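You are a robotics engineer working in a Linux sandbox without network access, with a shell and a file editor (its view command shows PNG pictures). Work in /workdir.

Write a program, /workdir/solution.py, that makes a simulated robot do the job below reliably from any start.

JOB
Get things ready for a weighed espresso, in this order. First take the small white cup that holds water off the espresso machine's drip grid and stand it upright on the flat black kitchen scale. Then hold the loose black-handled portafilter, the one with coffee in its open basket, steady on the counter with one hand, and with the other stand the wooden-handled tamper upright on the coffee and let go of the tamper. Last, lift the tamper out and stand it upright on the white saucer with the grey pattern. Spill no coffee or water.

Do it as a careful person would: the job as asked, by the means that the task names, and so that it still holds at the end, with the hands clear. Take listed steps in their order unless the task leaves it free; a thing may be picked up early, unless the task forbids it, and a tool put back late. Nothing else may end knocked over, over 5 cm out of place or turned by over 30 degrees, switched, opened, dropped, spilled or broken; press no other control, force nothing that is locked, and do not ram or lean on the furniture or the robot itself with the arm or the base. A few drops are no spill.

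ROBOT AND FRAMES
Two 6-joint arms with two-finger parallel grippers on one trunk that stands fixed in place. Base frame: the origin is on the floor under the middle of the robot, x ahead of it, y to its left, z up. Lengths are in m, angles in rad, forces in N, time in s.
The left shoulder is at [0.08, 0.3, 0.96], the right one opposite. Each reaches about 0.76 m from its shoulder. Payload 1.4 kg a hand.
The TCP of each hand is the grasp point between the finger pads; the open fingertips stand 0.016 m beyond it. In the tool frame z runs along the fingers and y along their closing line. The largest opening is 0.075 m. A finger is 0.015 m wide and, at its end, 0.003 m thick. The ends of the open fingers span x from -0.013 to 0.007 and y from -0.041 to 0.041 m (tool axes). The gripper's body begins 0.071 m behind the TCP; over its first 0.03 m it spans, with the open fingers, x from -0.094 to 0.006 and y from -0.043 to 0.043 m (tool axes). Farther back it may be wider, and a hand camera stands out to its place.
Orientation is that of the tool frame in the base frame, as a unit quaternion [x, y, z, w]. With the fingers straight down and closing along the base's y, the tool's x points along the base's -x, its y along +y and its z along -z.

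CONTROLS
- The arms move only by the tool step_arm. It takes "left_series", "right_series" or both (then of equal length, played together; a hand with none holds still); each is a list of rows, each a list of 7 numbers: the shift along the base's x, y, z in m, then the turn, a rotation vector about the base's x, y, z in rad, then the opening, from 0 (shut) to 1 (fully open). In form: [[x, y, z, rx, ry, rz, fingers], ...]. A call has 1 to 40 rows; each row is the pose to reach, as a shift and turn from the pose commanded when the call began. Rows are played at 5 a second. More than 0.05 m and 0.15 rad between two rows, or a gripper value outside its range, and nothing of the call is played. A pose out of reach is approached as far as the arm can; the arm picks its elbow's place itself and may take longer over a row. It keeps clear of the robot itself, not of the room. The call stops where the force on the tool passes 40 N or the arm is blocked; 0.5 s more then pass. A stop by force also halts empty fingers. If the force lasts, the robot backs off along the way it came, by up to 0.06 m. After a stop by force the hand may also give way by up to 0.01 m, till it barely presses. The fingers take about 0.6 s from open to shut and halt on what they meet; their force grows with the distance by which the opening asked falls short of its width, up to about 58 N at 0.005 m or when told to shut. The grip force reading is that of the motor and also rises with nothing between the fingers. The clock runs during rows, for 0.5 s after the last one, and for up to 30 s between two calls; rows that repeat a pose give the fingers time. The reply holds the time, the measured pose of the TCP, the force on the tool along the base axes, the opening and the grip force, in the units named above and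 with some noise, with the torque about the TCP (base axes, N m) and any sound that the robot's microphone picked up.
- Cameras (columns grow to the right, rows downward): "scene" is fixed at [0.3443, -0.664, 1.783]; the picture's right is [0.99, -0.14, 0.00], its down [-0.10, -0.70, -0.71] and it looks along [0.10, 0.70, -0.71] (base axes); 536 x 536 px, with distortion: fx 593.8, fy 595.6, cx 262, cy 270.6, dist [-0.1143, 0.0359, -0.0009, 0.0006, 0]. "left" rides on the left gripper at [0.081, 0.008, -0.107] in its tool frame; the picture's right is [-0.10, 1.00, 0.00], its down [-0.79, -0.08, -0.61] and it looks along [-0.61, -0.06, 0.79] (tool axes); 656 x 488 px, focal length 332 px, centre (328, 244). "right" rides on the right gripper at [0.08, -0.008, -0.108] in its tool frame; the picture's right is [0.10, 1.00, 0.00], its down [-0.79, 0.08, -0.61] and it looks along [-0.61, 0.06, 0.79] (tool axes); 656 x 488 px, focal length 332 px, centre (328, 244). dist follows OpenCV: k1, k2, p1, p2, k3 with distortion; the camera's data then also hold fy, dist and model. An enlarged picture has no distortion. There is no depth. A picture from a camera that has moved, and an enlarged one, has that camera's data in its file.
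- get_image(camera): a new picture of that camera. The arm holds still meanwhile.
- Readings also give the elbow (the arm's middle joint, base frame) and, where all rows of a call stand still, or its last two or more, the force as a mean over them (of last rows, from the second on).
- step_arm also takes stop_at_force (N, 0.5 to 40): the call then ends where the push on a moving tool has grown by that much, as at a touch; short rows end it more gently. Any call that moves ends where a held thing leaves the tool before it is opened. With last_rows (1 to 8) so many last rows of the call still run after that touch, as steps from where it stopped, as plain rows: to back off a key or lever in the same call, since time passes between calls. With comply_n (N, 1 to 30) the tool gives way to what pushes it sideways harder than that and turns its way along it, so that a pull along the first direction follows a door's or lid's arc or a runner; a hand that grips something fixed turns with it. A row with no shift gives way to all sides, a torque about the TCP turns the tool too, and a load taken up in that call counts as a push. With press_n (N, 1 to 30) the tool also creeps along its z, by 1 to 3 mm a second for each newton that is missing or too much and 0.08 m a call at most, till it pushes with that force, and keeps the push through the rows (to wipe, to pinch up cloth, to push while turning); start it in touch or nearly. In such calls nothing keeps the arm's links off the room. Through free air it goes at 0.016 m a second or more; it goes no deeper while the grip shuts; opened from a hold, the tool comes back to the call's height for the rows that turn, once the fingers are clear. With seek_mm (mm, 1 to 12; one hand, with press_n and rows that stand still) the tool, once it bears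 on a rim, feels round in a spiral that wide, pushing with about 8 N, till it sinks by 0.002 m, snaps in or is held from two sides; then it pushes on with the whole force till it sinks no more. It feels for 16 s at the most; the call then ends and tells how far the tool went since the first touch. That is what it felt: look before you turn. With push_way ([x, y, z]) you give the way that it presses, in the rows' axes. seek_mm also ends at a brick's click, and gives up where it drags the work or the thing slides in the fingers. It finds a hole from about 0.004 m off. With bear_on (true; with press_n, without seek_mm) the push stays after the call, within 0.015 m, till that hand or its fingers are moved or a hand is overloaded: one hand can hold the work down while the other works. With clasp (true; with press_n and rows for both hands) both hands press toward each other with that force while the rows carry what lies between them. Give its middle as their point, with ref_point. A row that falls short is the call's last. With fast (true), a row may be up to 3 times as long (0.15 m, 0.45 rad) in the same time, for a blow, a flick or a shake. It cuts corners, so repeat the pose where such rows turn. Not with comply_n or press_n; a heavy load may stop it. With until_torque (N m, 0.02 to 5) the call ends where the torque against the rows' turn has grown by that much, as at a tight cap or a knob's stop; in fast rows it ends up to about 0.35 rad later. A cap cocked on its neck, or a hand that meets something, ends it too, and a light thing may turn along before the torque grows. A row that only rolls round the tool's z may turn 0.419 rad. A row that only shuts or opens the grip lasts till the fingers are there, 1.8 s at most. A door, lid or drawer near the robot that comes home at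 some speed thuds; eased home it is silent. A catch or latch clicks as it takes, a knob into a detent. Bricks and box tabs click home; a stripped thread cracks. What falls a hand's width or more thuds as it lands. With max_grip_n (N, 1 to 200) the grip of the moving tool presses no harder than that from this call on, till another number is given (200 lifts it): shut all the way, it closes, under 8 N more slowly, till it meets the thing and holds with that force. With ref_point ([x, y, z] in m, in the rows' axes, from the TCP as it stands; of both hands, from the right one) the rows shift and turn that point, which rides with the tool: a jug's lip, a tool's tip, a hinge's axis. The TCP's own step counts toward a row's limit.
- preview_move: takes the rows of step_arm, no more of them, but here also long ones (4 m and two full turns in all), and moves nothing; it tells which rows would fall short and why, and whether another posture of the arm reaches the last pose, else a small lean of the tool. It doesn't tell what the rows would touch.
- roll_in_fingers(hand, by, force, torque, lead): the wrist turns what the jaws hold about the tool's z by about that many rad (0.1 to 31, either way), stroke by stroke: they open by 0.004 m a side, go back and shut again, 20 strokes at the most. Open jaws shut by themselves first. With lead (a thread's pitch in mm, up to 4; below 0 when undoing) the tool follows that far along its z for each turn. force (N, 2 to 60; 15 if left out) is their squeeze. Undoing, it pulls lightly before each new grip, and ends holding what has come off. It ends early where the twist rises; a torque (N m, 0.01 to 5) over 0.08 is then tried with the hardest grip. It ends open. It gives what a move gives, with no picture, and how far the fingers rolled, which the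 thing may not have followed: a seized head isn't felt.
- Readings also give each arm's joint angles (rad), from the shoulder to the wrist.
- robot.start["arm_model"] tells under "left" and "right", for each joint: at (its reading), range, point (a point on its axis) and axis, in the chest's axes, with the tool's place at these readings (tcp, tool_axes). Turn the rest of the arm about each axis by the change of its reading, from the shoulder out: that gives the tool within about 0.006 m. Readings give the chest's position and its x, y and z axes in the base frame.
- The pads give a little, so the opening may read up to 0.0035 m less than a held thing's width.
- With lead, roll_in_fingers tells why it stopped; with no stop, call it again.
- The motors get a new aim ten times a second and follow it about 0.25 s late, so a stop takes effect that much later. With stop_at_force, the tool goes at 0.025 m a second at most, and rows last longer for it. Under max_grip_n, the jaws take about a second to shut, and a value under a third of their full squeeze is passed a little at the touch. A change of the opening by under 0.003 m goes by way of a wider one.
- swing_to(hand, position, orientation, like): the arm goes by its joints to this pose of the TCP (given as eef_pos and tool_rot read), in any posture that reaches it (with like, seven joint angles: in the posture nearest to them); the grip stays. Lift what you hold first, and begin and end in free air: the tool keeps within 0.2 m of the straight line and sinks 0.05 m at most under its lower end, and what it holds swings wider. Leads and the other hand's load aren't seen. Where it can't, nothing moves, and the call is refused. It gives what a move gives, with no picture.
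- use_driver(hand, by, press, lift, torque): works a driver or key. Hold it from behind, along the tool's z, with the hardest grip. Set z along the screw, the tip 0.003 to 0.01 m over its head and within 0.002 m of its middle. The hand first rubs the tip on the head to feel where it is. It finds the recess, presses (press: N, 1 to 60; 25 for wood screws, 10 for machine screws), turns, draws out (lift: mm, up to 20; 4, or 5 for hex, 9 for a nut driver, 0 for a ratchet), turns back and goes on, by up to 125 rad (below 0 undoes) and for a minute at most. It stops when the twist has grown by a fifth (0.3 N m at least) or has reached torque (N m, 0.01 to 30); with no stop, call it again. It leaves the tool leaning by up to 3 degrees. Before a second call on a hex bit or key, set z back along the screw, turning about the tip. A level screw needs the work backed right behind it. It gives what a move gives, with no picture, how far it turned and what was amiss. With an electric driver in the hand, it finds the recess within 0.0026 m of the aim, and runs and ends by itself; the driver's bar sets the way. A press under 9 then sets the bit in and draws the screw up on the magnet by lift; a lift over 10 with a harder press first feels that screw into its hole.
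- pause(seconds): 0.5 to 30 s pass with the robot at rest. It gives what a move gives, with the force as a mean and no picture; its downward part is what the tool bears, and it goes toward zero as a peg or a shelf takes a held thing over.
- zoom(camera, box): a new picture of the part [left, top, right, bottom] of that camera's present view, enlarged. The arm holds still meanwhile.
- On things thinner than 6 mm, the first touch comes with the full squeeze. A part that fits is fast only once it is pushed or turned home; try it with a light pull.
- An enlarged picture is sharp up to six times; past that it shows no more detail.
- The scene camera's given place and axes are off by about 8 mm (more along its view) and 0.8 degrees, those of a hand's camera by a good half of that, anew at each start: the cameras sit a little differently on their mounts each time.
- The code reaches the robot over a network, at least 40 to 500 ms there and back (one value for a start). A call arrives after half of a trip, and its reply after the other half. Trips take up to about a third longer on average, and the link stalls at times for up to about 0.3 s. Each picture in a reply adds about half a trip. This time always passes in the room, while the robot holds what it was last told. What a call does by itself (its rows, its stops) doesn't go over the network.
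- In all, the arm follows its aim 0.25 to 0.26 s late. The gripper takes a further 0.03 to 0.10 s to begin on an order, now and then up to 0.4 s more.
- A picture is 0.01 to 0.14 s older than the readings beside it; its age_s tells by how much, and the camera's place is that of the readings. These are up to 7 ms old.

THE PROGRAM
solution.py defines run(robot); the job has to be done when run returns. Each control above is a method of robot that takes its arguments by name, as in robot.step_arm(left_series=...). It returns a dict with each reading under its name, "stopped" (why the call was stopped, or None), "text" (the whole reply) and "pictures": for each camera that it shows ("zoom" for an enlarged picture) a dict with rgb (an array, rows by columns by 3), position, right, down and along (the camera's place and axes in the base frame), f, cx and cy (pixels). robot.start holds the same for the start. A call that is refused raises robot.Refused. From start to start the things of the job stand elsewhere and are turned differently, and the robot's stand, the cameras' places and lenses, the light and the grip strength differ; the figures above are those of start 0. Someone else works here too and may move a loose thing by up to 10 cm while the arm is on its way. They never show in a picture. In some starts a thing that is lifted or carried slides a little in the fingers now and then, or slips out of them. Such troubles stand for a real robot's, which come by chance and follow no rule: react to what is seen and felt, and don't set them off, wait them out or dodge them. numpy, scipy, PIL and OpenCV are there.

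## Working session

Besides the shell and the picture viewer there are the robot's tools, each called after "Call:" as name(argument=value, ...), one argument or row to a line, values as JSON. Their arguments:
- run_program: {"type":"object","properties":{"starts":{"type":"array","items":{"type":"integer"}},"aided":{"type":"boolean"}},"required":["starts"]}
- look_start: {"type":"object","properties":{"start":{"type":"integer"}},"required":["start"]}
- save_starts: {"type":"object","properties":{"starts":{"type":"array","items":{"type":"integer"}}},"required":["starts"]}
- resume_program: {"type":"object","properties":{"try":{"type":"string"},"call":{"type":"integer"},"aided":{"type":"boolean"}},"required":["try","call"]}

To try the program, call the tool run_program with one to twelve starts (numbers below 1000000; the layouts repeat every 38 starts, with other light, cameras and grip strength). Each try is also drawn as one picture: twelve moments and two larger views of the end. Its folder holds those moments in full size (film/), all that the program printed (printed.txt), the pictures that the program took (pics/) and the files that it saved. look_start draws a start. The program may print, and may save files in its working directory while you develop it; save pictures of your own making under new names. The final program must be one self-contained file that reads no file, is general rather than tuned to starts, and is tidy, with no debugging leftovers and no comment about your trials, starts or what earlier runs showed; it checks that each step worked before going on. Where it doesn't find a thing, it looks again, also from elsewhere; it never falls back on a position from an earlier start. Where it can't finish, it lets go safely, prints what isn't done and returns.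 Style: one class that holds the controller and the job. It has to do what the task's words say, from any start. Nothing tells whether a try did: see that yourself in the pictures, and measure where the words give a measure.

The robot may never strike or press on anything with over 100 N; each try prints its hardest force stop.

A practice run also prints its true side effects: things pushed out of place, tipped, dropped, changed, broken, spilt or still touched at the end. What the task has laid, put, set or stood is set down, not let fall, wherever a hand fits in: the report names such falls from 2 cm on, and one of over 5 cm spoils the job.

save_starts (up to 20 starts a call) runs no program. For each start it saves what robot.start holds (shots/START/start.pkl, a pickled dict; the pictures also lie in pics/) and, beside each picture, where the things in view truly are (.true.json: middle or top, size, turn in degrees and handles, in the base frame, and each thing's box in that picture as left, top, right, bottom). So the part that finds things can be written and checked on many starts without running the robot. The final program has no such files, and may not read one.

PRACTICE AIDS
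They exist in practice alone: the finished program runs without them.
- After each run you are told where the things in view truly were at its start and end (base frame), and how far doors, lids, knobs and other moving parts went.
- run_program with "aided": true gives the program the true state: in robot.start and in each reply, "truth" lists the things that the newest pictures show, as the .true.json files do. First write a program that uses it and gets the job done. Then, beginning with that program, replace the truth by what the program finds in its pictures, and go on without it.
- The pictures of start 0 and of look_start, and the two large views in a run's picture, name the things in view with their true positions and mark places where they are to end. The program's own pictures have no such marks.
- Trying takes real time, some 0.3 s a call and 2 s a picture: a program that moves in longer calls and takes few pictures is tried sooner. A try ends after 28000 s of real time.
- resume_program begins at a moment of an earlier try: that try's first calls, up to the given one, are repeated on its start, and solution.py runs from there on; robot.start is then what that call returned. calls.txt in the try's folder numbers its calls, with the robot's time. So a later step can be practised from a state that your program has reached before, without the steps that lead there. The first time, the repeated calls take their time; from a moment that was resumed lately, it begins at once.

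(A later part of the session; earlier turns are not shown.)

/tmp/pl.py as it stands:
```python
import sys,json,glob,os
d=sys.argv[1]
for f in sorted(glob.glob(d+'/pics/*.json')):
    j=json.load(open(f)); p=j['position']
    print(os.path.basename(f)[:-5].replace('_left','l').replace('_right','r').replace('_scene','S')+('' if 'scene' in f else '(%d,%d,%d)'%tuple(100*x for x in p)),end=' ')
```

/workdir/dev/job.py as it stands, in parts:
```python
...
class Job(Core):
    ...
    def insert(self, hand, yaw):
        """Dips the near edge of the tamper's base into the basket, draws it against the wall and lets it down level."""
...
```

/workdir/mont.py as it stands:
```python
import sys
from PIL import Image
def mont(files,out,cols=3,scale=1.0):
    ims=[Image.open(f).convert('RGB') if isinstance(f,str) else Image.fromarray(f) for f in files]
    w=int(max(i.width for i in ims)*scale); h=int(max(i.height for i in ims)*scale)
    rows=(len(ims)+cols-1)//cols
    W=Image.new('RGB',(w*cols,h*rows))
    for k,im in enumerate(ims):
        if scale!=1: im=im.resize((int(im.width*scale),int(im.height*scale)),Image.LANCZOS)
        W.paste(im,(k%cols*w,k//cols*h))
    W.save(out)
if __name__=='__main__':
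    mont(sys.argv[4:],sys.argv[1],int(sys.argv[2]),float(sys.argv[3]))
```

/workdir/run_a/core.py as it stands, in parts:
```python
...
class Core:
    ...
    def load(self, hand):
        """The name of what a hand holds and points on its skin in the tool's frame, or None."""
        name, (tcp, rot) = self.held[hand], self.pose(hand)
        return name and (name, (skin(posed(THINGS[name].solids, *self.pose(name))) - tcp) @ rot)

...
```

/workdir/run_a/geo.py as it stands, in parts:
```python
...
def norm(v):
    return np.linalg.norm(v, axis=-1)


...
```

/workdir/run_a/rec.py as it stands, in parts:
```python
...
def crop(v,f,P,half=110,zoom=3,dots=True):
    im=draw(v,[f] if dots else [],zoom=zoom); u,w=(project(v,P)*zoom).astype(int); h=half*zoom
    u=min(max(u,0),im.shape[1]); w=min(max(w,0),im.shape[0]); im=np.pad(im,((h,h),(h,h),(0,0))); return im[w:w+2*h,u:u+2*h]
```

Call:
run_program(
  starts=[328,329,330,331,332,333,334,335,336,337,338,339],
)

```text
start 328: the program ran to its end; ended at 257 s after 119 calls; force stops 0; side effects: none; picture: runs/043_start328/film.png
truly, at the start (base frame, m): espresso cup middle [0.772, 0.337, 1.032], turned -98.0 degrees; kitchen scale pan top [0.478, 0.38, 0.923], turned -90.0 degrees; portafilter middle [0.41, 0.1, 0.938], turned -90.0 degrees; tamper middle [0.495, 0.224, 0.948], turned -63.0 degrees; left portafilter top [0.481, 0.1, 0.955], turned -90.0 degrees; saucer middle [0.536, -0.065, 0.913], turned -174.0 degrees; kitchen scale tare button middle [0.374, 0.325, 0.924], slid to -0.0 (shut 0.0, open 0.002); kitchen scale middle [0.46, 0.38, 0.914], turned -90.0 degrees; dosing cup middle [0.6, -0.48, 0.935], turned -90.0 degrees; dry rag middle [0.668, 0.231, 0.917], its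 own corners [[0.611, 0.29, 0.908], [0.607, 0.28, 0.914], [0.591, 0.269, 0.915], [0.612, 0.289, 0.924]], 29% lying open; paper cup middle [0.37, -0.82, 0.961], turned -90.0 degrees; steel milk jug middle [0.598, -0.33, 0.96], turned -95.0 degrees; grinder brush middle [0.585, -0.64, 0.914], turned -87.0 degrees; portafilter middle [0.714, 0.182, 1.123], turned -100.0 degrees
truly, at the end (base frame, m): espresso cup middle [0.489, 0.379, 0.95], turned 21.0 degrees; kitchen scale pan top [0.478, 0.38, 0.923], turned -90.0 degrees; portafilter middle [0.41, 0.1, 0.938], turned -90.0 degrees; tamper middle [0.535, -0.067, 0.953], turned -89.0 degrees; left portafilter top [0.481, 0.1, 0.955], turned -90.0 degrees; saucer middle [0.536, -0.065, 0.913], turned -174.0 degrees; kitchen scale tare button middle [0.374, 0.325, 0.924], slid to -0.0 (shut 0.0, open 0.002); kitchen scale middle [0.46, 0.38, 0.914], turned -90.0 degrees; steel milk jug middle [0.598, -0.33, 0.96], turned -95.0 degrees; dosing cup middle [0.6, -0.48, 0.935], turned -90.0 degrees; grinder brush middle [0.585, -0.64, 0.914], turned -87.0 degrees
truly, parts that move: kitchen scale tare button slides from 0 (shut) to 2 (open) mm: -0 at the start, -0 to -0 on the way, -0 at the end; hot water spout turns from -24 (shut) to 24 (open) degrees: 0 at the start, 0 to 0 on the way, 0 at the end; left group heater switch turns from 20 (shut) to -20 (open) degrees: -20 at the start, -20 to -20 on the way, -20 at the end; left brew lever turns from -28 (shut) to 28 (open) degrees: -28 at the start, -28 to -28 on the way, -28 at the end; right brew lever turns from -28 (shut) to 28 (open) degrees: -28 at the start, -28 to -28 on the way, -28 at the end; boiler down key slides from 0 (shut) to 1 (open) mm: -0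 at the start, -0 to -0 on the way, -0 at the end; left temperature up key slides from 0 (shut) to 1 (open) mm: -0 at the start, -0 to -0 on the way, -0 at the end; left temperature down key slides from 0 (shut) to 1 (open) mm: -0 at the start, -0 to -0 on the way, -0 at the end

start 329: the program ran to its end; ended at 284 s after 139 calls; force stops 0; side effects: none; picture: runs/043_start329/film.png
truly, at the start (base frame, m): espresso cup middle [0.772, 0.337, 1.032], turned -98.0 degrees; kitchen scale pan top [0.478, 0.38, 0.923], turned -90.0 degrees; portafilter middle [0.409, 0.079, 0.938], turned -91.0 degrees; tamper middle [0.51, 0.205, 0.948], turned -99.0 degrees; left portafilter top [0.48, 0.077, 0.955], turned -91.0 degrees; saucer middle [0.492, -0.052, 0.913], turned 94.0 degrees; kitchen scale tare button middle [0.374, 0.325, 0.924], slid to -0.0 (shut 0.0, open 0.002); kitchen scale middle [0.46, 0.38, 0.914], turned -90.0 degrees; dosing cup middle [0.6, -0.48, 0.935], turned -90.0 degrees; dry rag middle [0.668, 0.231, 0.917], its own corners [[0.611, 0.29, 0.908], [0.607, 0.28, 0.914], [0.591, 0.269, 0.915], [0.612, 0.289, 0.924]], 29% lying open; steel milk jug middle [0.598, -0.33, 0.96], turned -95.0 degrees; grinder brush middle [0.585, -0.64, 0.914], turned -87.0 degrees; portafilter middle [0.714, 0.182, 1.123], turned -100.0 degrees
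truly, at the end (base frame, m): espresso cup middle [0.489, 0.375, 0.95], turned -23.0 degrees; kitchen scale pan top [0.478, 0.38, 0.923], turned -90.0 degrees; portafilter middle [0.408, 0.078, 0.938], turned -91.0 degrees; tamper middle [0.49, -0.049, 0.955], turned -124.0 degrees; left portafilter top [0.479, 0.077, 0.955], turned -91.0 degrees; saucer middle [0.492, -0.052, 0.913], turned 94.0 degrees; kitchen scale tare button middle [0.374, 0.325, 0.924], slid to -0.0 (shut 0.0, open 0.002); kitchen scale middle [0.46, 0.38, 0.914], turned -90.0 degrees; steel milk jug middle [0.598, -0.33, 0.96], turned -95.0 degrees; dosing cup middle [0.6, -0.48, 0.935], turned -90.0 degrees; grinder brush middle [0.585, -0.64, 0.914], turned -87.0 degrees; paper cup middle [0.37, -0.82, 0.961], turned -90.0 degrees
truly, parts that move: kitchen scale tare button slides from 0 (shut) to 2 (open) mm: -0 at the start, -0 to -0 on the way, -0 at the end; hot water spout turns from -24 (shut) to 24 (open) degrees: 0 at the start, 0 to 0 on the way, 0 at the end; left brew lever turns from -28 (shut) to 28 (open) degrees: -28 at the start, -28 to -28 on the way, -28 at the end; right brew lever turns from -28 (shut) to 28 (open) degrees: -28 at the start, -28 to -28 on the way, -28 at the end; main switch turns from -35 (shut) to 35 (open) degrees: 35 at the start, 35 to 35 on the way, 35 at the end; boiler down key slides from 0 (shut) to 1 (open) mm: -0 at the start, -0 to -0 on the way, -0 at the end; boiler up key slides from 0 (shut) to 1 (open) mm: -0 at the start, -0 to -0 on the way, -0 at the end; left temperature up key slides from 0 (shut) to 1 (open) mm: -0 at the start, -0 to -0 on the way, -0 at the end

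start 330: the program ran to its end; ended at 309 s after 124 calls; force stops 0; side effects: none; picture: runs/043_start330/film.png
truly, at the start (base frame, m): espresso cup middle [0.772, 0.237, 1.032], turned -98.0 degrees; kitchen scale pan top [0.478, 0.28, 0.923], turned -90.0 degrees; portafilter middle [0.469, -0.007, 0.938], turned -90.0 degrees; tamper middle [0.386, 0.116, 0.948], turned 79.0 degrees; left portafilter top [0.54, -0.008, 0.955], turned -90.0 degrees; saucer middle [0.537, -0.181, 0.913], turned 25.0 degrees; kitchen scale tare button middle [0.374, 0.225, 0.924], slid to -0.0 (shut 0.0, open 0.002); kitchen scale middle [0.46, 0.28, 0.914], turned -90.0 degrees; steel milk jug middle [0.598, -0.43, 0.96], turned -95.0 degrees; dosing cup middle [0.6, -0.58, 0.935], turned -90.0 degrees; dry rag middle [0.668, 0.131, 0.917], its own corners [[0.611, 0.19, 0.908], [0.607, 0.18, 0.914], [0.591, 0.169, 0.915], [0.612, 0.189, 0.924]], 29% lying open
truly, at the end (base frame, m): espresso cup middle [0.496, 0.274, 0.95], turned -33.0 degrees; kitchen scale pan top [0.478, 0.28, 0.923], turned -90.0 degrees; portafilter middle [0.469, -0.007, 0.938], turned -90.0 degrees; tamper middle [0.536, -0.183, 0.953], turned 125.0 degrees; left portafilter top [0.539, -0.008, 0.955], turned -90.0 degrees; saucer middle [0.537, -0.181, 0.913], turned 25.0 degrees; kitchen scale tare button middle [0.374, 0.225, 0.924], slid to -0.0 (shut 0.0, open 0.002); kitchen scale middle [0.46, 0.28, 0.914], turned -90.0 degrees; steel milk jug middle [0.598, -0.43, 0.96], turned -95.0 degrees; dosing cup middle [0.6, -0.58, 0.935], turned -90.0 degrees
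truly, parts that move: kitchen scale tare button slides from 0 (shut) to 2 (open) mm: -0 at the start, -0 to -0 on the way, -0 at the end; hot water spout turns from -24 (shut) to 24 (open) degrees: 0 at the start, 0 to 0 on the way, 0 at the end; left brew lever turns from -28 (shut) to 28 (open) degrees: -28 at the start, -28 to -28 on the way, -28 at the end; right brew lever turns from -28 (shut) to 28 (open) degrees: -28 at the start, -28 to -28 on the way, -28 at the end; left temperature up key slides from 0 (shut) to 1 (open) mm: -0 at the start, -0 to -0 on the way, -0 at the end; left group heater switch turns from 20 (shut) to -20 (open) degrees: -20 at the start, -20 to -20 on the way, -20 at the end; left temperature down key slides from 0 (shut) to 1 (open) mm: -0 at the start, -0 to -0 on the way, -0 at the end; right group heater switch turns from 20 (shut) to -20 (open) degrees: -20 at the start, -20 to -20 on the way, -20 at the end

start 331: the program ran to its end; ended at 582 s after 208 calls; force stops 0; side effects: none; picture: runs/043_start331/film.png
truly, at the start (base frame, m): espresso cup middle [0.772, 0.237, 1.032], turned -98.0 degrees; kitchen scale pan top [0.478, 0.28, 0.923], turned -90.0 degrees; portafilter middle [0.496, -0.017, 0.938], turned 106.0 degrees; tamper middle [0.416, 0.143, 0.948], turned 179.0 degrees; left portafilter top [0.428, -0.036, 0.955], turned 106.0 degrees; saucer middle [0.541, -0.245, 0.913], turned -52.0 degrees; kitchen scale tare button middle [0.374, 0.225, 0.924], slid to -0.0 (shut 0.0, open 0.002); kitchen scale middle [0.46, 0.28, 0.914], turned -90.0 degrees; steel milk jug middle [0.598, -0.43, 0.96], turned -95.0 degrees; dosing cup middle [0.6, -0.58, 0.935], turned -90.0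 degrees; dry rag middle [0.668, 0.131, 0.917], its own corners [[0.611, 0.19, 0.908], [0.607, 0.18, 0.914], [0.591, 0.169, 0.915], [0.612, 0.189, 0.924]], 29% lying open
truly, at the end (base frame, m): espresso cup middle [0.49, 0.275, 0.95], turned -35.0 degrees; kitchen scale pan top [0.478, 0.28, 0.923], turned -90.0 degrees; portafilter middle [0.508, -0.018, 0.938], turned 109.0 degrees; tamper middle [0.54, -0.246, 0.953], turned 104.0 degrees; left portafilter top [0.441, -0.041, 0.955], turned 109.0 degrees; saucer middle [0.541, -0.245, 0.913], turned -52.0 degrees; kitchen scale middle [0.46, 0.28, 0.914], turned -90.0 degrees; steel milk jug middle [0.598, -0.43, 0.96], turned -95.0 degrees; dosing cup middle [0.6, -0.58, 0.935], turned -90.0 degrees
truly, parts that move: kitchen scale tare button slides from 0 (shut) to 2 (open) mm: -0 at the start, -0 to -0 on the way, -0 at the end; hot water spout turns from -24 (shut) to 24 (open) degrees: 0 at the start, 0 to 0 on the way, 0 at the end; left brew lever turns from -28 (shut) to 28 (open) degrees: -28 at the start, -28 to -28 on the way, -28 at the end; right brew lever turns from -28 (shut) to 28 (open) degrees: -28 at the start, -28 to -28 on the way, -28 at the end; left temperature up key slides from 0 (shut) to 1 (open) mm: -0 at the start, -0 to -0 on the way, -0 at the end; left group heater switch turns from 20 (shut) to -20 (open) degrees: -20 at the start, -20 to -20 on the way, -20 at the end; left temperature down key slides from 0 (shut) to 1 (open) mm: -0 at the start, -0 to -0 on the way, -0 at the end; right group heater switch turns from 20 (shut) to -20 (open) degrees: -20 at the start, -20 to -20 on the way, -20 at the end
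Trouble with standing the tamper on the coffee: the tamper is not where it was.

start 332: the program ran to its end; ended at 332 s after 147 calls; force stops 0; side effects: none; picture: runs/043_start332/film.png
truly, at the start (base frame, m): espresso cup middle [0.772, 0.187, 1.032], turned -98.0 degrees; kitchen scale pan top [0.478, 0.23, 0.923], turned -90.0 degrees; portafilter middle [0.458, -0.059, 0.938], turned -84.0 degrees; tamper middle [0.49, 0.054, 0.948], turned 110.0 degrees; left portafilter top [0.529, -0.052, 0.955], turned -84.0 degrees; saucer middle [0.483, -0.316, 0.913], turned 113.0 degrees; kitchen scale tare button middle [0.374, 0.175, 0.924], slid to -0.0 (shut 0.0, open 0.002); kitchen scale middle [0.46, 0.23, 0.914], turned -90.0 degrees; steel milk jug middle [0.598, -0.48, 0.96], turned -95.0 degrees; dry rag middle [0.668, 0.081, 0.917], its own corners [[0.611, 0.14, 0.908], [0.607, 0.13, 0.914], [0.591, 0.119, 0.915], [0.612, 0.139, 0.924]], 29% lying open
truly, at the end (base frame, m): espresso cup middle [0.488, 0.221, 0.95], turned -43.0 degrees; kitchen scale pan top [0.478, 0.23, 0.923], turned -90.0 degrees; portafilter middle [0.458, -0.06, 0.938], turned -84.0 degrees; tamper middle [0.482, -0.316, 0.953], turned 116.0 degrees; left portafilter top [0.528, -0.054, 0.955], turned -84.0 degrees; saucer middle [0.483, -0.316, 0.913], turned 113.0 degrees; kitchen scale tare button middle [0.374, 0.175, 0.924], slid to -0.0 (shut 0.0, open 0.002); kitchen scale middle [0.46, 0.23, 0.914], turned -90.0 degrees; steel milk jug middle [0.598, -0.48, 0.96], turned -95.0 degrees; dosing cup middle [0.6, -0.63, 0.935], turned -90.0 degrees
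truly, parts that move: kitchen scale tare button slides from 0 (shut) to 2 (open) mm: -0 at the start, -0 to -0 on the way, -0 at the end; hot water spout turns from -24 (shut) to 24 (open) degrees: 0 at the start, 0 to 0 on the way, 0 at the end; left brew lever turns from -28 (shut) to 28 (open) degrees: -28 at the start, -28 to -28 on the way, -28 at the end; right brew lever turns from -28 (shut) to 28 (open) degrees: -28 at the start, -28 to -28 on the way, -28 at the end; left temperature up key slides from 0 (shut) to 1 (open) mm: -0 at the start, -0 to -0 on the way, -0 at the end; left group heater switch turns from 20 (shut) to -20 (open) degrees: -20 at the start, -20 to -20 on the way, -20 at the end; left temperature down key slides from 0 (shut) to 1 (open) mm: -0 at the start, -0 to -0 on the way, -0 at the end; right group heater switch turns from 20 (shut) to -20 (open) degrees: -20 at the start, -20 to -20 on the way, -20 at the end

start 333: the program ran to its end; ended at 448 s after 211 calls; force stops 0; side effects: none; picture: runs/043_start333/film.png
truly, at the start (base frame, m): espresso cup middle [0.772, -0.063, 1.032], turned -98.0 degrees; kitchen scale pan top [0.478, -0.02, 0.923], turned -90.0 degrees; portafilter middle [0.454, -0.323, 0.938], turned 74.0 degrees; tamper middle [0.413, -0.198, 0.948], turned -129.0 degrees; left portafilter top [0.386, -0.303, 0.955], turned 74.0 degrees; saucer middle [0.454, -0.474, 0.913], turned 93.0 degrees; tea towel middle [0.425, 0.561, 0.908], its own corners [[0.339, 0.449, 0.906], [0.346, 0.448, 0.908], [0.344, 0.457, 0.909], [0.342, 0.458, 0.911]], 26% lying open; top barista drawers barista drawer middle [0.55, 0.38, 0.779], slid to 0.0 (shut 0.0, open 0.475); kitchen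 scale middle [0.46, -0.02, 0.914], turned -90.0 degrees; kitchen scale tare button middle [0.374, -0.075, 0.924], slid to -0.0 (shut 0.0, open 0.002); steel milk jug middle [0.598, -0.73, 0.96], turned -95.0 degrees
truly, at the end (base frame, m): espresso cup middle [0.486, -0.032, 0.95], turned -62.0 degrees; kitchen scale pan top [0.478, -0.02, 0.923], turned -90.0 degrees; portafilter middle [0.459, -0.328, 0.938], turned 73.0 degrees; tamper middle [0.454, -0.475, 0.953], turned -154.0 degrees; left portafilter top [0.392, -0.307, 0.955], turned 73.0 degrees; saucer middle [0.454, -0.474, 0.913], turned 93.0 degrees; kitchen scale tare button middle [0.374, -0.075, 0.924], slid to -0.0 (shut 0.0, open 0.002)
truly, parts that move: top barista drawers barista drawer slides from 0 (shut) to 475 (open) mm: 0 at the start, 0 to 0 on the way, 0 at the end; kitchen scale tare button slides from 0 (shut) to 2 (open) mm: -0 at the start, -0 to -0 on the way, -0 at the end; hot water spout turns from -24 (shut) to 24 (open) degrees: 0 at the start, 0 to 0 on the way, 0 at the end; right brew lever turns from -28 (shut) to 28 (open) degrees: -28 at the start, -28 to -28 on the way, -28 at the end; left brew lever turns from -28 (shut) to 28 (open) degrees: -28 at the start, -28 to -28 on the way, -28 at the end; steam wand turns from 0 (shut) to 30 (open) degrees: -0 at the start, -0 to -0 on the way, -0 at the end; right group heater switch turns from 20 (shut) to -20 (open) degrees: -20 at the start, -20 to -20 on the way, -20 at the end; pressure needle turns from -135 (shut) to 135 (open) degrees: -17 at the start, -17 to -17 on the way, -17 at the end

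start 334: the program ran to its end; ended at 416 s after 191 calls; force stops 0; side effects: none; picture: runs/043_start334/film.png
truly, at the start (base frame, m): espresso cup middle [0.772, 0.137, 1.032], turned -98.0 degrees; kitchen scale pan top [0.478, 0.18, 0.923], turned -90.0 degrees; portafilter middle [0.574, -0.097, 0.938], turned 86.0 degrees; tamper middle [0.394, -0.092, 0.948], turned 35.0 degrees; left portafilter top [0.503, -0.093, 0.955], turned 86.0 degrees; saucer middle [0.462, -0.231, 0.913], turned -174.0 degrees; kitchen scale tare button middle [0.374, 0.125, 0.924], slid to -0.0 (shut 0.0, open 0.002); kitchen scale middle [0.46, 0.18, 0.914], turned -90.0 degrees; steel milk jug middle [0.598, -0.53, 0.96], turned -95.0 degrees; dosing cup middle [0.6, -0.68, 0.935], turned -90.0 degrees
truly, at the end (base frame, m): espresso cup middle [0.488, 0.17, 0.95], turned -51.0 degrees; portafilter middle [0.565, -0.12, 0.938], turned 77.0 degrees; tamper middle [0.458, -0.232, 0.953], turned 30.0 degrees; left portafilter top [0.496, -0.104, 0.955], turned 77.0 degrees; saucer middle [0.462, -0.231, 0.913], turned -174.0 degrees; kitchen scale middle [0.46, 0.18, 0.914], turned -90.0 degrees; kitchen scale tare button middle [0.374, 0.125, 0.924], slid to -0.0 (shut 0.0, open 0.002); steel milk jug middle [0.598, -0.53, 0.96], turned -95.0 degrees; tea towel middle [0.425, 0.761, 0.908], its own corners [[0.339, 0.649, 0.906], [0.346, 0.648, 0.908], [0.344, 0.657, 0.909], [0.342, 0.658, 0.911]], 26% lying open
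truly, parts that move: kitchen scale tare button slides from 0 (shut) to 2 (open) mm: -0 at the start, -0 to -0 on the way, -0 at the end; hot water spout turns from -24 (shut) to 24 (open) degrees: 0 at the start, 0 to 0 on the way, 0 at the end; left brew lever turns from -28 (shut) to 28 (open) degrees: -28 at the start, -28 to -28 on the way, -28 at the end; right brew lever turns from -28 (shut) to 28 (open) degrees: -28 at the start, -28 to -28 on the way, -28 at the end; main switch turns from -35 (shut) to 35 (open) degrees: 35 at the start, 35 to 35 on the way, 35 at the end; left temperature up key slides from 0 (shut) to 1 (open) mm: -0 at the start, -0 to -0 on the way, -0 at the end; left group heater switch turns from 20 (shut) to -20 (open) degrees: -20 at the start, -20 to -20 on the way, -20 at the end; left temperature down key slides from 0 (shut) to 1 (open) mm: -0 at the start, -0 to -0 on the way, -0 at the end
Trouble with standing the tamper on the coffee: the tamper is not where it was.

start 335: the program ran to its end; ended at 323 s after 145 calls; force stops 0; side effects: none; picture: runs/043_start335/film.png
truly, at the start (base frame, m): espresso cup middle [0.772, 0.337, 1.032], turned -98.0 degrees; kitchen scale pan top [0.478, 0.38, 0.923], turned -90.0 degrees; portafilter middle [0.41, 0.1, 0.938], turned -90.0 degrees; tamper middle [0.402, 0.232, 0.948], turned 31.0 degrees; left portafilter top [0.481, 0.1, 0.955], turned -90.0 degrees; saucer middle [0.427, -0.153, 0.913], turned -44.0 degrees; kitchen scale tare button middle [0.374, 0.325, 0.924], slid to -0.0 (shut 0.0, open 0.002); kitchen scale middle [0.46, 0.38, 0.914], turned -90.0 degrees; dosing cup middle [0.6, -0.48, 0.935], turned -90.0 degrees; paper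 cup middle [0.37, -0.82, 0.961], turned -90.0 degrees; dry rag middle [0.668, 0.231, 0.917], its own corners [[0.611, 0.29, 0.908], [0.607, 0.28, 0.914], [0.591, 0.269, 0.915], [0.612, 0.289, 0.924]], 29% lying open; steel milk jug middle [0.598, -0.33, 0.96], turned -95.0 degrees; grinder brush middle [0.585, -0.64, 0.914], turned -87.0 degrees; portafilter middle [0.714, 0.182, 1.123], turned -100.0 degrees
truly, at the end (base frame, m): espresso cup middle [0.493, 0.377, 0.95], turned -23.0 degrees; kitchen scale pan top [0.478, 0.38, 0.923], turned -90.0 degrees; portafilter middle [0.41, 0.101, 0.938], turned -89.0 degrees; tamper middle [0.429, -0.156, 0.953], turned 10.0 degrees; left portafilter top [0.481, 0.102, 0.955], turned -89.0 degrees; saucer middle [0.427, -0.153, 0.913], turned -44.0 degrees; kitchen scale tare button middle [0.374, 0.325, 0.924], slid to -0.0 (shut 0.0, open 0.002); kitchen scale middle [0.46, 0.38, 0.914], turned -90.0 degrees; dosing cup middle [0.6, -0.48, 0.935], turned -90.0 degrees; steel milk jug middle [0.598, -0.33, 0.96], turned -95.0 degrees; grinder brush middle [0.585, -0.64, 0.914], turned -87.0 degrees; paper cup middle [0.37, -0.82, 0.961], turned -90.0 degrees
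truly, parts that move: kitchen scale tare button slides from 0 (shut) to 2 (open) mm: -0 at the start, -0 to -0 on the way, -0 at the end; hot water spout turns from -24 (shut) to 24 (open) degrees: 0 at the start, 0 to 0 on the way, 0 at the end; right brew lever turns from -28 (shut) to 28 (open) degrees: -28 at the start, -28 to -28 on the way, -28 at the end; left brew lever turns from -28 (shut) to 28 (open) degrees: -28 at the start, -28 to -28 on the way, -28 at the end; steam wand turns from 0 (shut) to 30 (open) degrees: -0 at the start, -0 to -0 on the way, -0 at the end; left temperature up key slides from 0 (shut) to 1 (open) mm: -0 at the start, -0 to -0 on the way, -0 at the end; left group heater switch turns from 20 (shut) to -20 (open) degrees: -20 at the start, -20 to -20 on the way, -20 at the end; left temperature down key slides from 0 (shut) to 1 (open) mm: -0 at the start, -0 to -0 on the way, -0 at the end

start 336: the program ran to its end; ended at 316 s after 144 calls; force stops 0; side effects: none; picture: runs/043_start336/film.png
truly, at the start (base frame, m): espresso cup middle [0.772, 0.337, 1.032], turned -98.0 degrees; kitchen scale pan top [0.478, 0.38, 0.923], turned -90.0 degrees; portafilter middle [0.477, 0.083, 0.938], turned -96.0 degrees; tamper middle [0.421, 0.24, 0.948], turned 169.0 degrees; left portafilter top [0.548, 0.076, 0.955], turned -96.0 degrees; saucer middle [0.417, -0.098, 0.913], turned -36.0 degrees; kitchen scale tare button middle [0.374, 0.325, 0.924], slid to -0.0 (shut 0.0, open 0.002); kitchen scale middle [0.46, 0.38, 0.914], turned -90.0 degrees; dosing cup middle [0.6, -0.48, 0.935], turned -90.0 degrees; dry rag middle [0.668, 0.231, 0.917], its own corners [[0.611, 0.29, 0.908], [0.607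, 0.28, 0.914], [0.591, 0.269, 0.915], [0.612, 0.289, 0.924]], 29% lying open; steel milk jug middle [0.598, -0.33, 0.96], turned -95.0 degrees; paper cup middle [0.37, -0.82, 0.961], turned -90.0 degrees; grinder brush middle [0.585, -0.64, 0.914], turned -87.0 degrees; portafilter middle [0.714, 0.182, 1.123], turned -100.0 degrees
truly, at the end (base frame, m): espresso cup middle [0.487, 0.364, 0.95], turned -85.0 degrees; kitchen scale pan top [0.478, 0.38, 0.923], turned -90.0 degrees; portafilter middle [0.477, 0.082, 0.938], turned -95.0 degrees; tamper middle [0.419, -0.098, 0.953], turned 164.0 degrees; left portafilter top [0.547, 0.075, 0.955], turned -95.0 degrees; saucer middle [0.417, -0.098, 0.913], turned -36.0 degrees; kitchen scale tare button middle [0.374, 0.325, 0.924], slid to -0.0 (shut 0.0, open 0.002); kitchen scale middle [0.46, 0.38, 0.914], turned -90.0 degrees; steel milk jug middle [0.598, -0.33, 0.96], turned -95.0 degrees; dosing cup middle [0.6, -0.48, 0.935], turned -90.0 degrees; grinder brush middle [0.585, -0.64, 0.914], turned -87.0 degrees; paper cup middle [0.37, -0.82, 0.961], turned -90.0 degrees
truly, parts that move: kitchen scale tare button slides from 0 (shut) to 2 (open) mm: -0 at the start, -0 to -0 on the way, -0 at the end; hot water spout turns from -24 (shut) to 24 (open) degrees: 0 at the start, 0 to 0 on the way, 0 at the end; left brew lever turns from -28 (shut) to 28 (open) degrees: -28 at the start, -28 to -28 on the way, -28 at the end; right brew lever turns from -28 (shut) to 28 (open) degrees: -28 at the start, -28 to -28 on the way, -28 at the end; left temperature up key slides from 0 (shut) to 1 (open) mm: -0 at the start, -0 to -0 on the way, -0 at the end; left group heater switch turns from 20 (shut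) to -20 (open) degrees: -20 at the start, -20 to -20 on the way, -20 at the end; left temperature down key slides from 0 (shut) to 1 (open) mm: -0 at the start, -0 to -0 on the way, -0 at the end; right group heater switch turns from 20 (shut) to -20 (open) degrees: -20 at the start, -20 to -20 on the way, -20 at the end
Trouble with standing the tamper on the coffee: the tamper is not where it was.

start 337: the program ran to its end; ended at 410 s after 187 calls; force stops 0; side effects: none; picture: runs/043_start337/film.png
truly, at the start (base frame, m): espresso cup middle [0.822, 0.187, 1.032], turned -98.0 degrees; kitchen scale pan top [0.528, 0.23, 0.923], turned -90.0 degrees; portafilter middle [0.61, -0.08, 0.938], turned 103.0 degrees; tamper middle [0.444, 0.081, 0.948], turned -132.0 degrees; left portafilter top [0.541, -0.096, 0.955], turned 103.0 degrees; saucer middle [0.528, -0.241, 0.913], turned 98.0 degrees; kitchen scale tare button middle [0.424, 0.175, 0.924], slid to -0.0 (shut 0.0, open 0.002); kitchen scale middle [0.51, 0.23, 0.914], turned -90.0 degrees; steel milk jug middle [0.648, -0.48, 0.96], turned -95.0 degrees; cleaning cupboard door middle [0.402, -0.475, 0.511], turned to 0.0 degrees (shut 0.0, open 108.0)
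truly, at the end (base frame, m): espresso cup middle [0.54, 0.223, 0.95], turned -29.0 degrees; portafilter middle [0.616, -0.086, 0.938], turned 99.0 degrees; tamper middle [0.531, -0.243, 0.953], turned -171.0 degrees; left portafilter top [0.546, -0.097, 0.955], turned 99.0 degrees; saucer middle [0.528, -0.241, 0.913], turned 98.0 degrees; kitchen scale tare button middle [0.424, 0.175, 0.924], slid to -0.0 (shut 0.0, open 0.002); kitchen scale middle [0.51, 0.23, 0.914], turned -90.0 degrees; steel milk jug middle [0.648, -0.48, 0.96], turned -95.0 degrees
truly, parts that move: kitchen scale tare button slides from 0 (shut) to 2 (open) mm: -0 at the start, -0 to -0 on the way, -0 at the end; cleaning cupboard door turns from 0 (shut) to 108 (open) degrees: 0 at the start, 0 to 0 on the way, 0 at the end; hot water spout turns from -24 (shut) to 24 (open) degrees: 0 at the start, 0 to 0 on the way, 0 at the end; left brew lever turns from -28 (shut) to 28 (open) degrees: -28 at the start, -28 to -28 on the way, -28 at the end; right brew lever turns from -28 (shut) to 28 (open) degrees: -28 at the start, -28 to -28 on the way, -28 at the end; main switch turns from -35 (shut) to 35 (open) degrees: 35 at the start, 35 to 35 on the way, 35 at the end; boiler down key slides from 0 (shut) to 1 (open) mm: -0 at the start, -0 to -0 on the way, -0 at the end; boiler up key slides from 0 (shut) to 1 (open) mm: -0 at the start, -0 to -0 on the way, -0 at the end

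start 338: the program ran to its end; ended at 430 s after 191 calls; force stops 0; side effects: none; picture: runs/043_start338/film.png
truly, at the start (base frame, m): espresso cup middle [0.772, 0.137, 1.032], turned -98.0 degrees; kitchen scale pan top [0.478, 0.18, 0.923], turned -90.0 degrees; portafilter middle [0.41, -0.1, 0.938], turned -90.0 degrees; tamper middle [0.35, 0.004, 0.948], turned -47.0 degrees; left portafilter top [0.481, -0.1, 0.955], turned -90.0 degrees; saucer middle [0.485, -0.362, 0.913], turned 66.0 degrees; kitchen scale tare button middle [0.374, 0.125, 0.924], slid to -0.0 (shut 0.0, open 0.002); kitchen scale middle [0.46, 0.18, 0.914], turned -90.0 degrees; steel milk jug middle [0.598, -0.53, 0.96], turned -95.0 degrees; dosing cup middle [0.6, -0.68, 0.935], turned -90.0 degrees; top barista drawers barista drawer middle [0.55, 0.58, 0.779], slid to 0.0 (shut 0.0, open 0.475)
truly, at the end (base frame, m): espresso cup middle [0.493, 0.176, 0.95], turned -35.0 degrees; kitchen scale pan top [0.478, 0.18, 0.923], turned -90.0 degrees; portafilter middle [0.41, -0.1, 0.938], turned -89.0 degrees; tamper middle [0.482, -0.362, 0.953], turned -64.0 degrees; left portafilter top [0.481, -0.099, 0.955], turned -89.0 degrees; saucer middle [0.484, -0.362, 0.913], turned 66.0 degrees; kitchen scale middle [0.46, 0.18, 0.914], turned -90.0 degrees; kitchen scale tare button middle [0.374, 0.125, 0.924], slid to -0.0 (shut 0.0, open 0.002); steel milk jug middle [0.598, -0.53, 0.96], turned -95.0 degrees
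truly, parts that move: kitchen scale tare button slides from 0 (shut) to 2 (open) mm: -0 at the start, -0 to -0 on the way, -0 at the end; top barista drawers barista drawer slides from 0 (shut) to 475 (open) mm: 0 at the start, 0 to 0 on the way, 0 at the end; hot water spout turns from -24 (shut) to 24 (open) degrees: 0 at the start, 0 to 0 on the way, 0 at the end; right brew lever turns from -28 (shut) to 28 (open) degrees: -28 at the start, -28 to -28 on the way, -28 at the end; left brew lever turns from -28 (shut) to 28 (open) degrees: -28 at the start, -28 to -28 on the way, -28 at the end; steam wand turns from 0 (shut) to 30 (open) degrees: -0 at the start, -0 to -0 on the way, -0 at the end; left temperature up key slides from 0 (shut) to 1 (open) mm: -0 at the start, -0 to -0 on the way, -0 at the end; pressure needle turns from -135 (shut) to 135 (open) degrees: -17 at the start, -17 to -17 on the way, -17 at the end

start 339: the program ran to its end; ended at 277 s after 129 calls; force stops 0; side effects: none; picture: runs/043_start339/film.png
truly, at the start (base frame, m): espresso cup middle [0.772, 0.237, 1.032], turned -98.0 degrees; kitchen scale pan top [0.478, 0.28, 0.923], turned -90.0 degrees; portafilter middle [0.416, -0.014, 0.938], turned -95.0 degrees; tamper middle [0.4, 0.142, 0.948], turned -112.0 degrees; left portafilter top [0.487, -0.02, 0.955], turned -95.0 degrees; saucer middle [0.422, -0.263, 0.913], turned 48.0 degrees; kitchen scale tare button middle [0.374, 0.225, 0.924], slid to -0.0 (shut 0.0, open 0.002); kitchen scale middle [0.46, 0.28, 0.914], turned -90.0 degrees; steel milk jug middle [0.598, -0.43, 0.96], turned -95.0 degrees; dry rag middle [0.668, 0.131, 0.917], its own corners [[0.611, 0.19, 0.908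], [0.607, 0.18, 0.914], [0.591, 0.169, 0.915], [0.612, 0.189, 0.924]], 29% lying open
truly, at the end (base frame, m): espresso cup middle [0.493, 0.273, 0.95], turned -35.0 degrees; kitchen scale pan top [0.478, 0.28, 0.923], turned -90.0 degrees; portafilter middle [0.416, -0.014, 0.938], turned -94.0 degrees; tamper middle [0.422, -0.264, 0.953], turned -100.0 degrees; left portafilter top [0.486, -0.019, 0.955], turned -94.0 degrees; saucer middle [0.422, -0.263, 0.913], turned 48.0 degrees; kitchen scale tare button middle [0.374, 0.225, 0.924], slid to -0.0 (shut 0.0, open 0.002); kitchen scale middle [0.46, 0.28, 0.914], turned -90.0 degrees; steel milk jug middle [0.598, -0.43, 0.96], turned -95.0 degrees; dosing cup middle [0.6, -0.58, 0.935], turned -90.0 degrees
truly, parts that move: kitchen scale tare button slides from 0 (shut) to 2 (open) mm: -0 at the start, -0 to -0 on the way, -0 at the end; hot water spout turns from -24 (shut) to 24 (open) degrees: 0 at the start, 0 to 0 on the way, 0 at the end; left brew lever turns from -28 (shut) to 28 (open) degrees: -28 at the start, -28 to -28 on the way, -28 at the end; right brew lever turns from -28 (shut) to 28 (open) degrees: -28 at the start, -28 to -28 on the way, -28 at the end; left temperature up key slides from 0 (shut) to 1 (open) mm: -0 at the start, -0 to -0 on the way, -0 at the end; left group heater switch turns from 20 (shut) to -20 (open) degrees: -20 at the start, -20 to -20 on the way, -20 at the end; left temperature down key slides from 0 (shut) to 1 (open) mm: -0 at the start, -0 to -0 on the way, -0 at the end; pressure needle turns from -135 (shut) to 135 (open) degrees: -17 at the start, -17 to -17 on the way, -17 at the end
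```

```bash
cd /workdir; cmp solution.py bak/solution_v3.py && cmp solution.py runs/043_start339/solution.py && echo same; python /tmp/pl.py runs/043_start329; echo; ls runs/043_start329/film; cat runs/043_start329/pics/004_scene.json | head -c 600; echo; tail -32 runs/043_start329/calls.txt | tr '\n' ';'
```

```text
same
000l(22,30,113) 000r(15,-47,114) 000S 004S 005l(18,30,118) 006r(18,-30,118) 010S 011l(17,30,111) 012r(17,-30,112) 016S 017l(16,25,112) 018r(16,-24,112) 023l(55,40,103) 024l(55,40,103) 027l(59,39,100) 029l(61,39,100) 032l(64,38,100) 035l(65,38,98) 040l(63,38,101) 043l(44,35,99) 046l(24,29,96) 048l(25,18,90) 051l(25,17,90) 057l(20,16,89) 060l(18,27,102) 063l(21,26,98) 065l(23,25,96) 067l(26,24,94) 071l(24,25,96) 074l(30,29,99) 075l(30,29,99) 076S 078l(34,36,98) 080l(34,36,97) 086l(30,35,98) 090r(12,8,105) 093r(15,9,99) 095r(18,9,97) 097r(20,8,94) 101l(30,25,109) 103l(33,24,103) 105l(36,24,101) 108l(38,24,99) 111l(38,24,103) 114l(38,26,106) 115l(38,26,106) 117l(37,17,106) 119l(38,17,105) 121l(38,17,105) 125l(38,16,105) 129l(35,19,108) 132l(34,21,117) 134l(36,19,111) 136l(37,18,109) 142l(39,16,107) 145l(39,17,110) 151l(31,1,104) 152l(31,1,104) 154l(39,2,104) 158l(39,3,102) 161l(39,3,102) 165l(36,5,105) 
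00_0s.png
01_20s.png
02_29s.png
03_58s.png
04_81s.png
05_99s.png
06_119s.png
07_136s.png
08_170s.png
09_207s.png
10_252s.png
11_284s.png
{"position": [0.1589, -0.9605, 1.9435], "right": [0.9663, -0.2573, 0.0], "down": [-0.1748, -0.6566, -0.7337], "along": [0.1888, 0.709, -0.6795], "f": 585.3, "cx": 262.0, "cy": 270.6, "fy": 587.1, "dist": [-0.1143, 0.0359, -0.0009, 0.0006, 0], "model": "radial", "age_s": 0.037}
108 221.3 s get_image;109 225.1 s step_arm;110 225.2 s get_image;111 227.8 s step_arm;112 227.9 s get_image;113 230.4 s step_arm;114 231.5 s step_arm;115 232.7 s step_arm;116 233.8 s step_arm;117 233.9 s get_image;118 236.4 s step_arm;119 239.8 s step_arm;120 240.0 s get_image;121 242.1 s step_arm;122 244.8 s step_arm;123 251.8 s step_arm;124 256.4 s step_arm;125 256.5 s get_image;126 257.4 s get_image;127 261.3 s step_arm;128 261.4 s get_image;129 264.1 s step_arm;130 265.3 s step_arm;131 265.5 s get_image;132 267.5 s step_arm;133 268.8 s step_arm;134 268.9 s get_image;135 272.8 s step_arm;136 274.1 s step_arm;137 276.7 s step_arm;138 276.8 s get_image;139 284.1 s step_arm;
```

View /workdir/runs/043_start329/film.png

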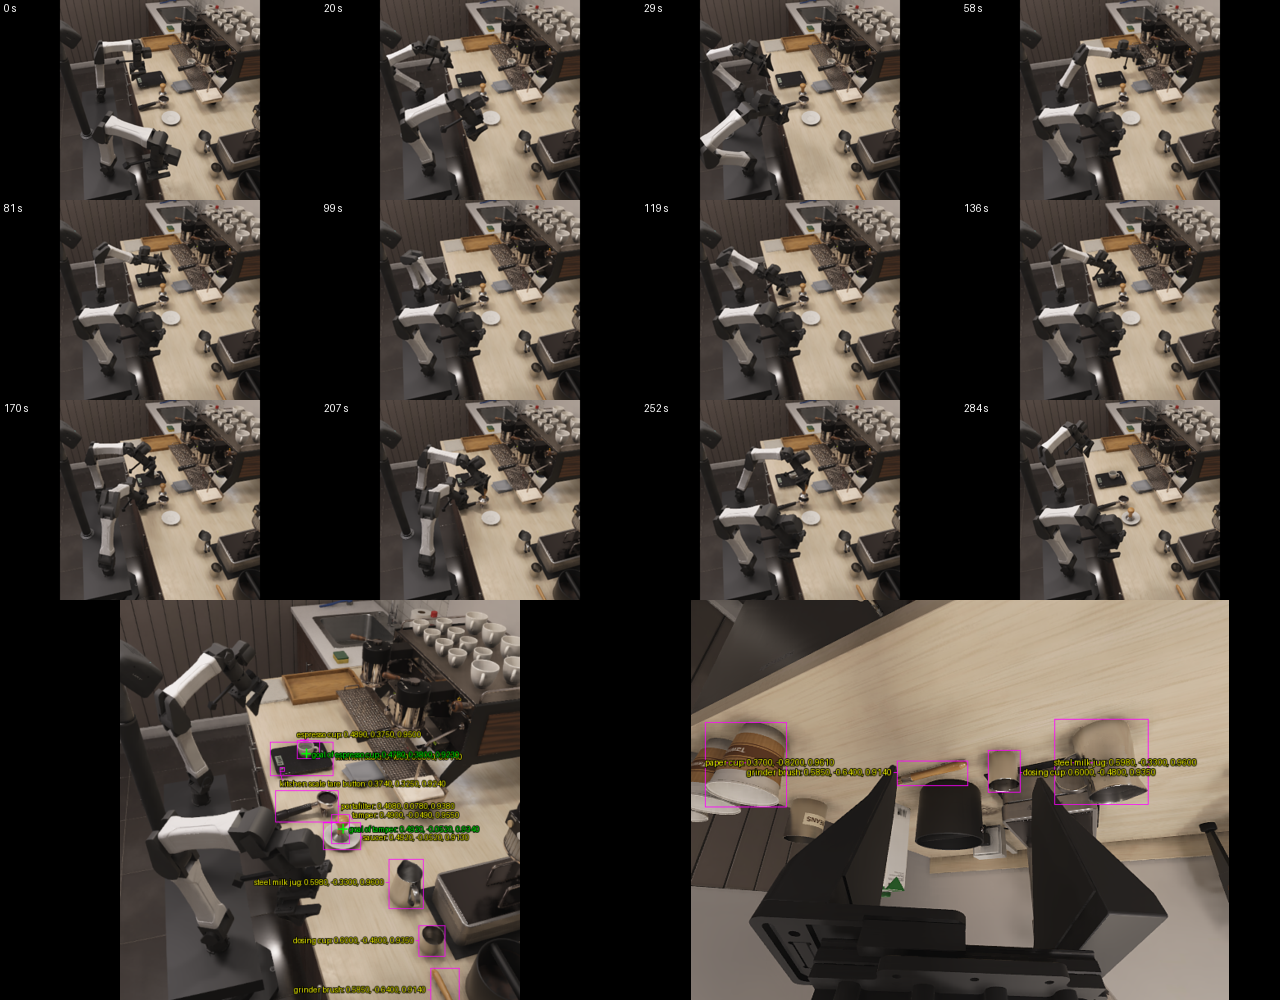

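```bash
cd /workdir; cat > /tmp/chk.py <<'E'
import sys,json,glob,os,re,numpy as np
sys.path.insert(0,'/workdir'); from mont import mont
from PIL import Image,ImageDraw
A=[]
for d in sorted(glob.glob('/workdir/runs/%s_*'%sys.argv[1])):
    P=[(int(os.path.basename(f)[:3]),f[:-5].split('_')[-1],np.array(json.load(open(f))['position']),f[:-5]+'.png') for f in sorted(glob.glob(d+'/pics/*.json'))]
    P=[p for p in P if p[1]!='scene']; c=[]
    for a,b,e in zip(P,P[1:],P[2:]):
        if a[1]==b[1]==e[1] and np.linalg.norm(a[2]-b[2])<.022 and b[0]-a[0]>=3 and b[2][2]>1.025 and .04<np.linalg.norm(e[2]-b[2])<.07 and e[2][2]>b[2][2]+.02 and e[0]-b[0]<=5: c.append(e)
    print(d[-3:],[e[0] for e in c],end='; ')
    for e in c[:1]:
        im=Image.open(e[3]).convert('RGB').crop((100,0,556,340)); ImageDraw.Draw(im).text((5,5),d[-3:],fill=(255,0,0),font_size=28); A.append(np.array(im))
mont(A,'/tmp/a.png',4,.8)
E
python /tmp/chk.py 043; python mont.py /tmp/b.png 3 0.8 runs/043_start329/pics/158_left.png runs/043_start329/pics/161_left.png runs/043_start329/pics/165_left.png
```

```text
328 []; 329 [129, 165]; 330 [120]; 331 [165]; 332 [121]; 333 [171]; 334 [168]; 335 [143]; 336 []; 337 [167]; 338 []; 339 []; 
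```

```bash
cd /workdir; for s in 328 336 338 339; do python /tmp/pl.py runs/043_start$s | tr ' ' '\n' | awk -F'[lrS]' '$1>85' | tr '\n' ' '; echo; echo; done
```

```text
087l(29,26,109) 090l(32,26,103) 092l(34,25,101) 094l(36,25,99) 098l(36,25,102) 100l(37,28,106) 101l(37,28,106) 103l(37,20,106) 106l(37,20,105) 108l(37,19,104) 112l(38,19,104) 113r(21,9,94) 116l(35,21,107) 119l(32,24,114) 121l(35,22,108) 123l(36,20,106) 125l(38,19,104) 129l(38,19,108) 135l(43,9,100) 136l(43,9,100) 138l(43,2,102) 141l(43,2,99) 145l(40,4,102) 

087l(36,41,99) 093S 094l(18,30,118) 095r(18,-29,118) 099r(20,11,104) 101r(23,11,98) 104r(25,11,96) 106r(28,11,95) 109l(36,34,107) 112l(38,31,102) 114l(39,30,100) 116l(41,28,98) 120l(41,28,101) 122l(45,28,105) 123l(45,28,105) 125l(47,19,105) 127l(47,18,104) 130l(47,19,103) 132l(47,19,103) 136l(47,18,103) 137r(28,11,94) 141l(45,22,107) 144l(43,24,114) 146l(45,22,108) 148l(46,20,107) 151l(47,19,104) 153l(47,19,104) 157l(47,19,108) 163l(34,8,101) 164l(34,8,101) 166l(33,0,101) 168l(33,0,100) 173l(30,3,102) 

086l(31,24,101) 090r(14,-11,98) 093r(17,-11,94) 095r(19,-11,92) 097r(22,-10,91) 101l(35,21,106) 103l(35,18,101) 105l(35,15,99) 108l(35,13,97) 111l(35,13,101) 114l(38,8,104) 115l(38,8,104) 117l(37,0,105) 120l(38,0,103) 123l(38,0,103) 126l(38,0,104) 129l(38,0,102) 137l(38,0,102) 140l(38,0,102) 143l(39,0,100) 149l(39,0,99) 150r(22,-11,91) 153l(38,0,100) 156l(38,0,100) 159l(39,0,100) 164l(35,2,103) 166l(33,5,114) 169l(35,2,108) 171l(37,1,106) 176l(39,0,104) 178l(38,0,105) 182l(39,0,108) 187l(35,8,100) 189l(35,8,99) 196l(32,11,101) 201r(39,-17,113) 203r(40,-14,107) 205r(41,-13,104) 207r(41,-11,102) 210r(41,-11,105) 213r(29,-21,108) 215r(31,-27,104) 216r(31,-27,104) 218r(35,-34,104) 220r(35,-34,103) 224r(32,-34,106) 

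087r(20,-1,96) 089r(23,-1,94) 093l(25,28,109) 095l(26,26,103) 098l(28,25,101) 100l(30,23,99) 103l(30,23,102) 106l(41,18,106) 107l(41,18,106) 109l(40,10,106) 111l(40,10,104) 113l(40,10,104) 117l(41,9,104) 118r(23,0,94) 121l(38,12,107) 124l(45,20,108) 126l(46,17,103) 128l(46,14,102) 132l(47,11,101) 136l(47,11,104) 142l(38,-6,98) 143l(38,-6,98) 144S 146l(36,-13,98) 148l(36,-14,97) 153l(33,-10,97) 
```

View /tmp/a.png

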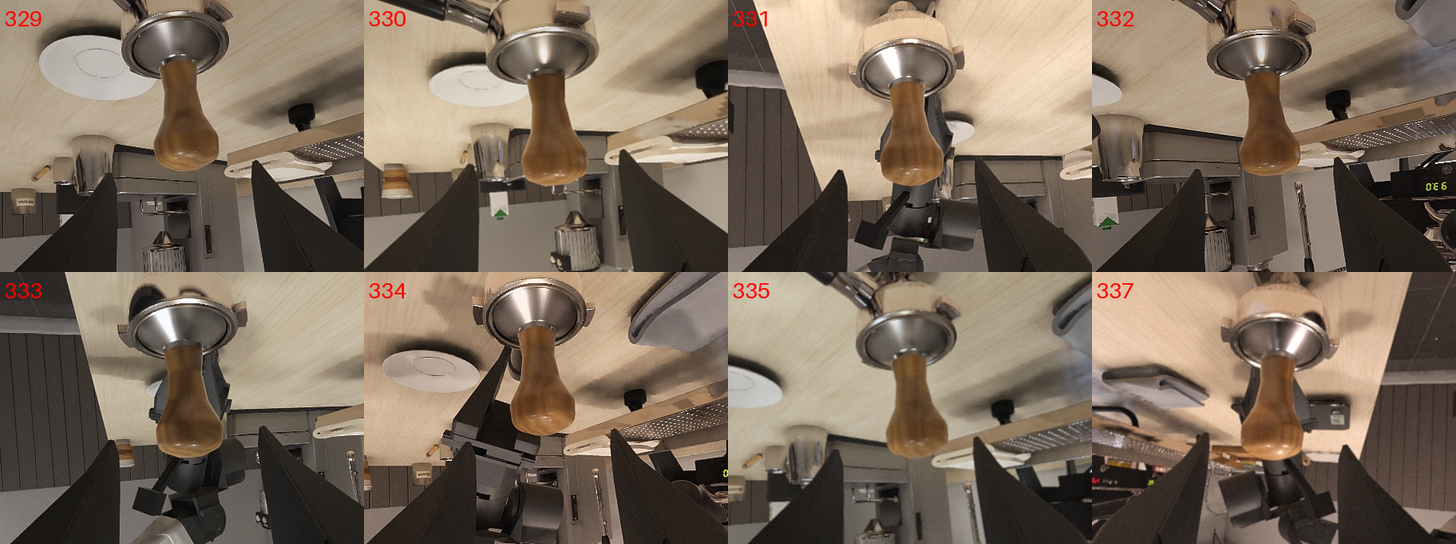

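View /tmp/b.png

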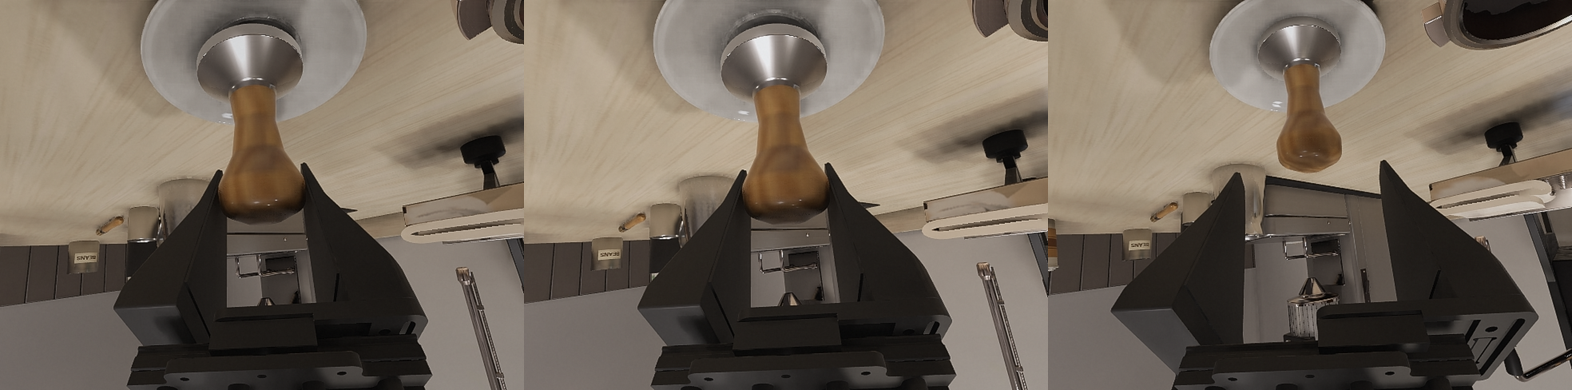

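```bash
cd /workdir/runs; python ../mont.py /tmp/a.png 3 0.72 043_start328/pics/{112_left,113_right,116_left}.png 043_start336/pics/{136_left,137_right,141_left}.png 043_start339/pics/{117_left,118_right,121_left}.png; python ../mont.py /tmp/b.png 4 0.58 043_start338/pics/{120_left,123_left,126_left,129_left,137_left,140_left,143_left,149_left,150_right,156_left,159_left,164_left}.png
```

```text
(no output)
```

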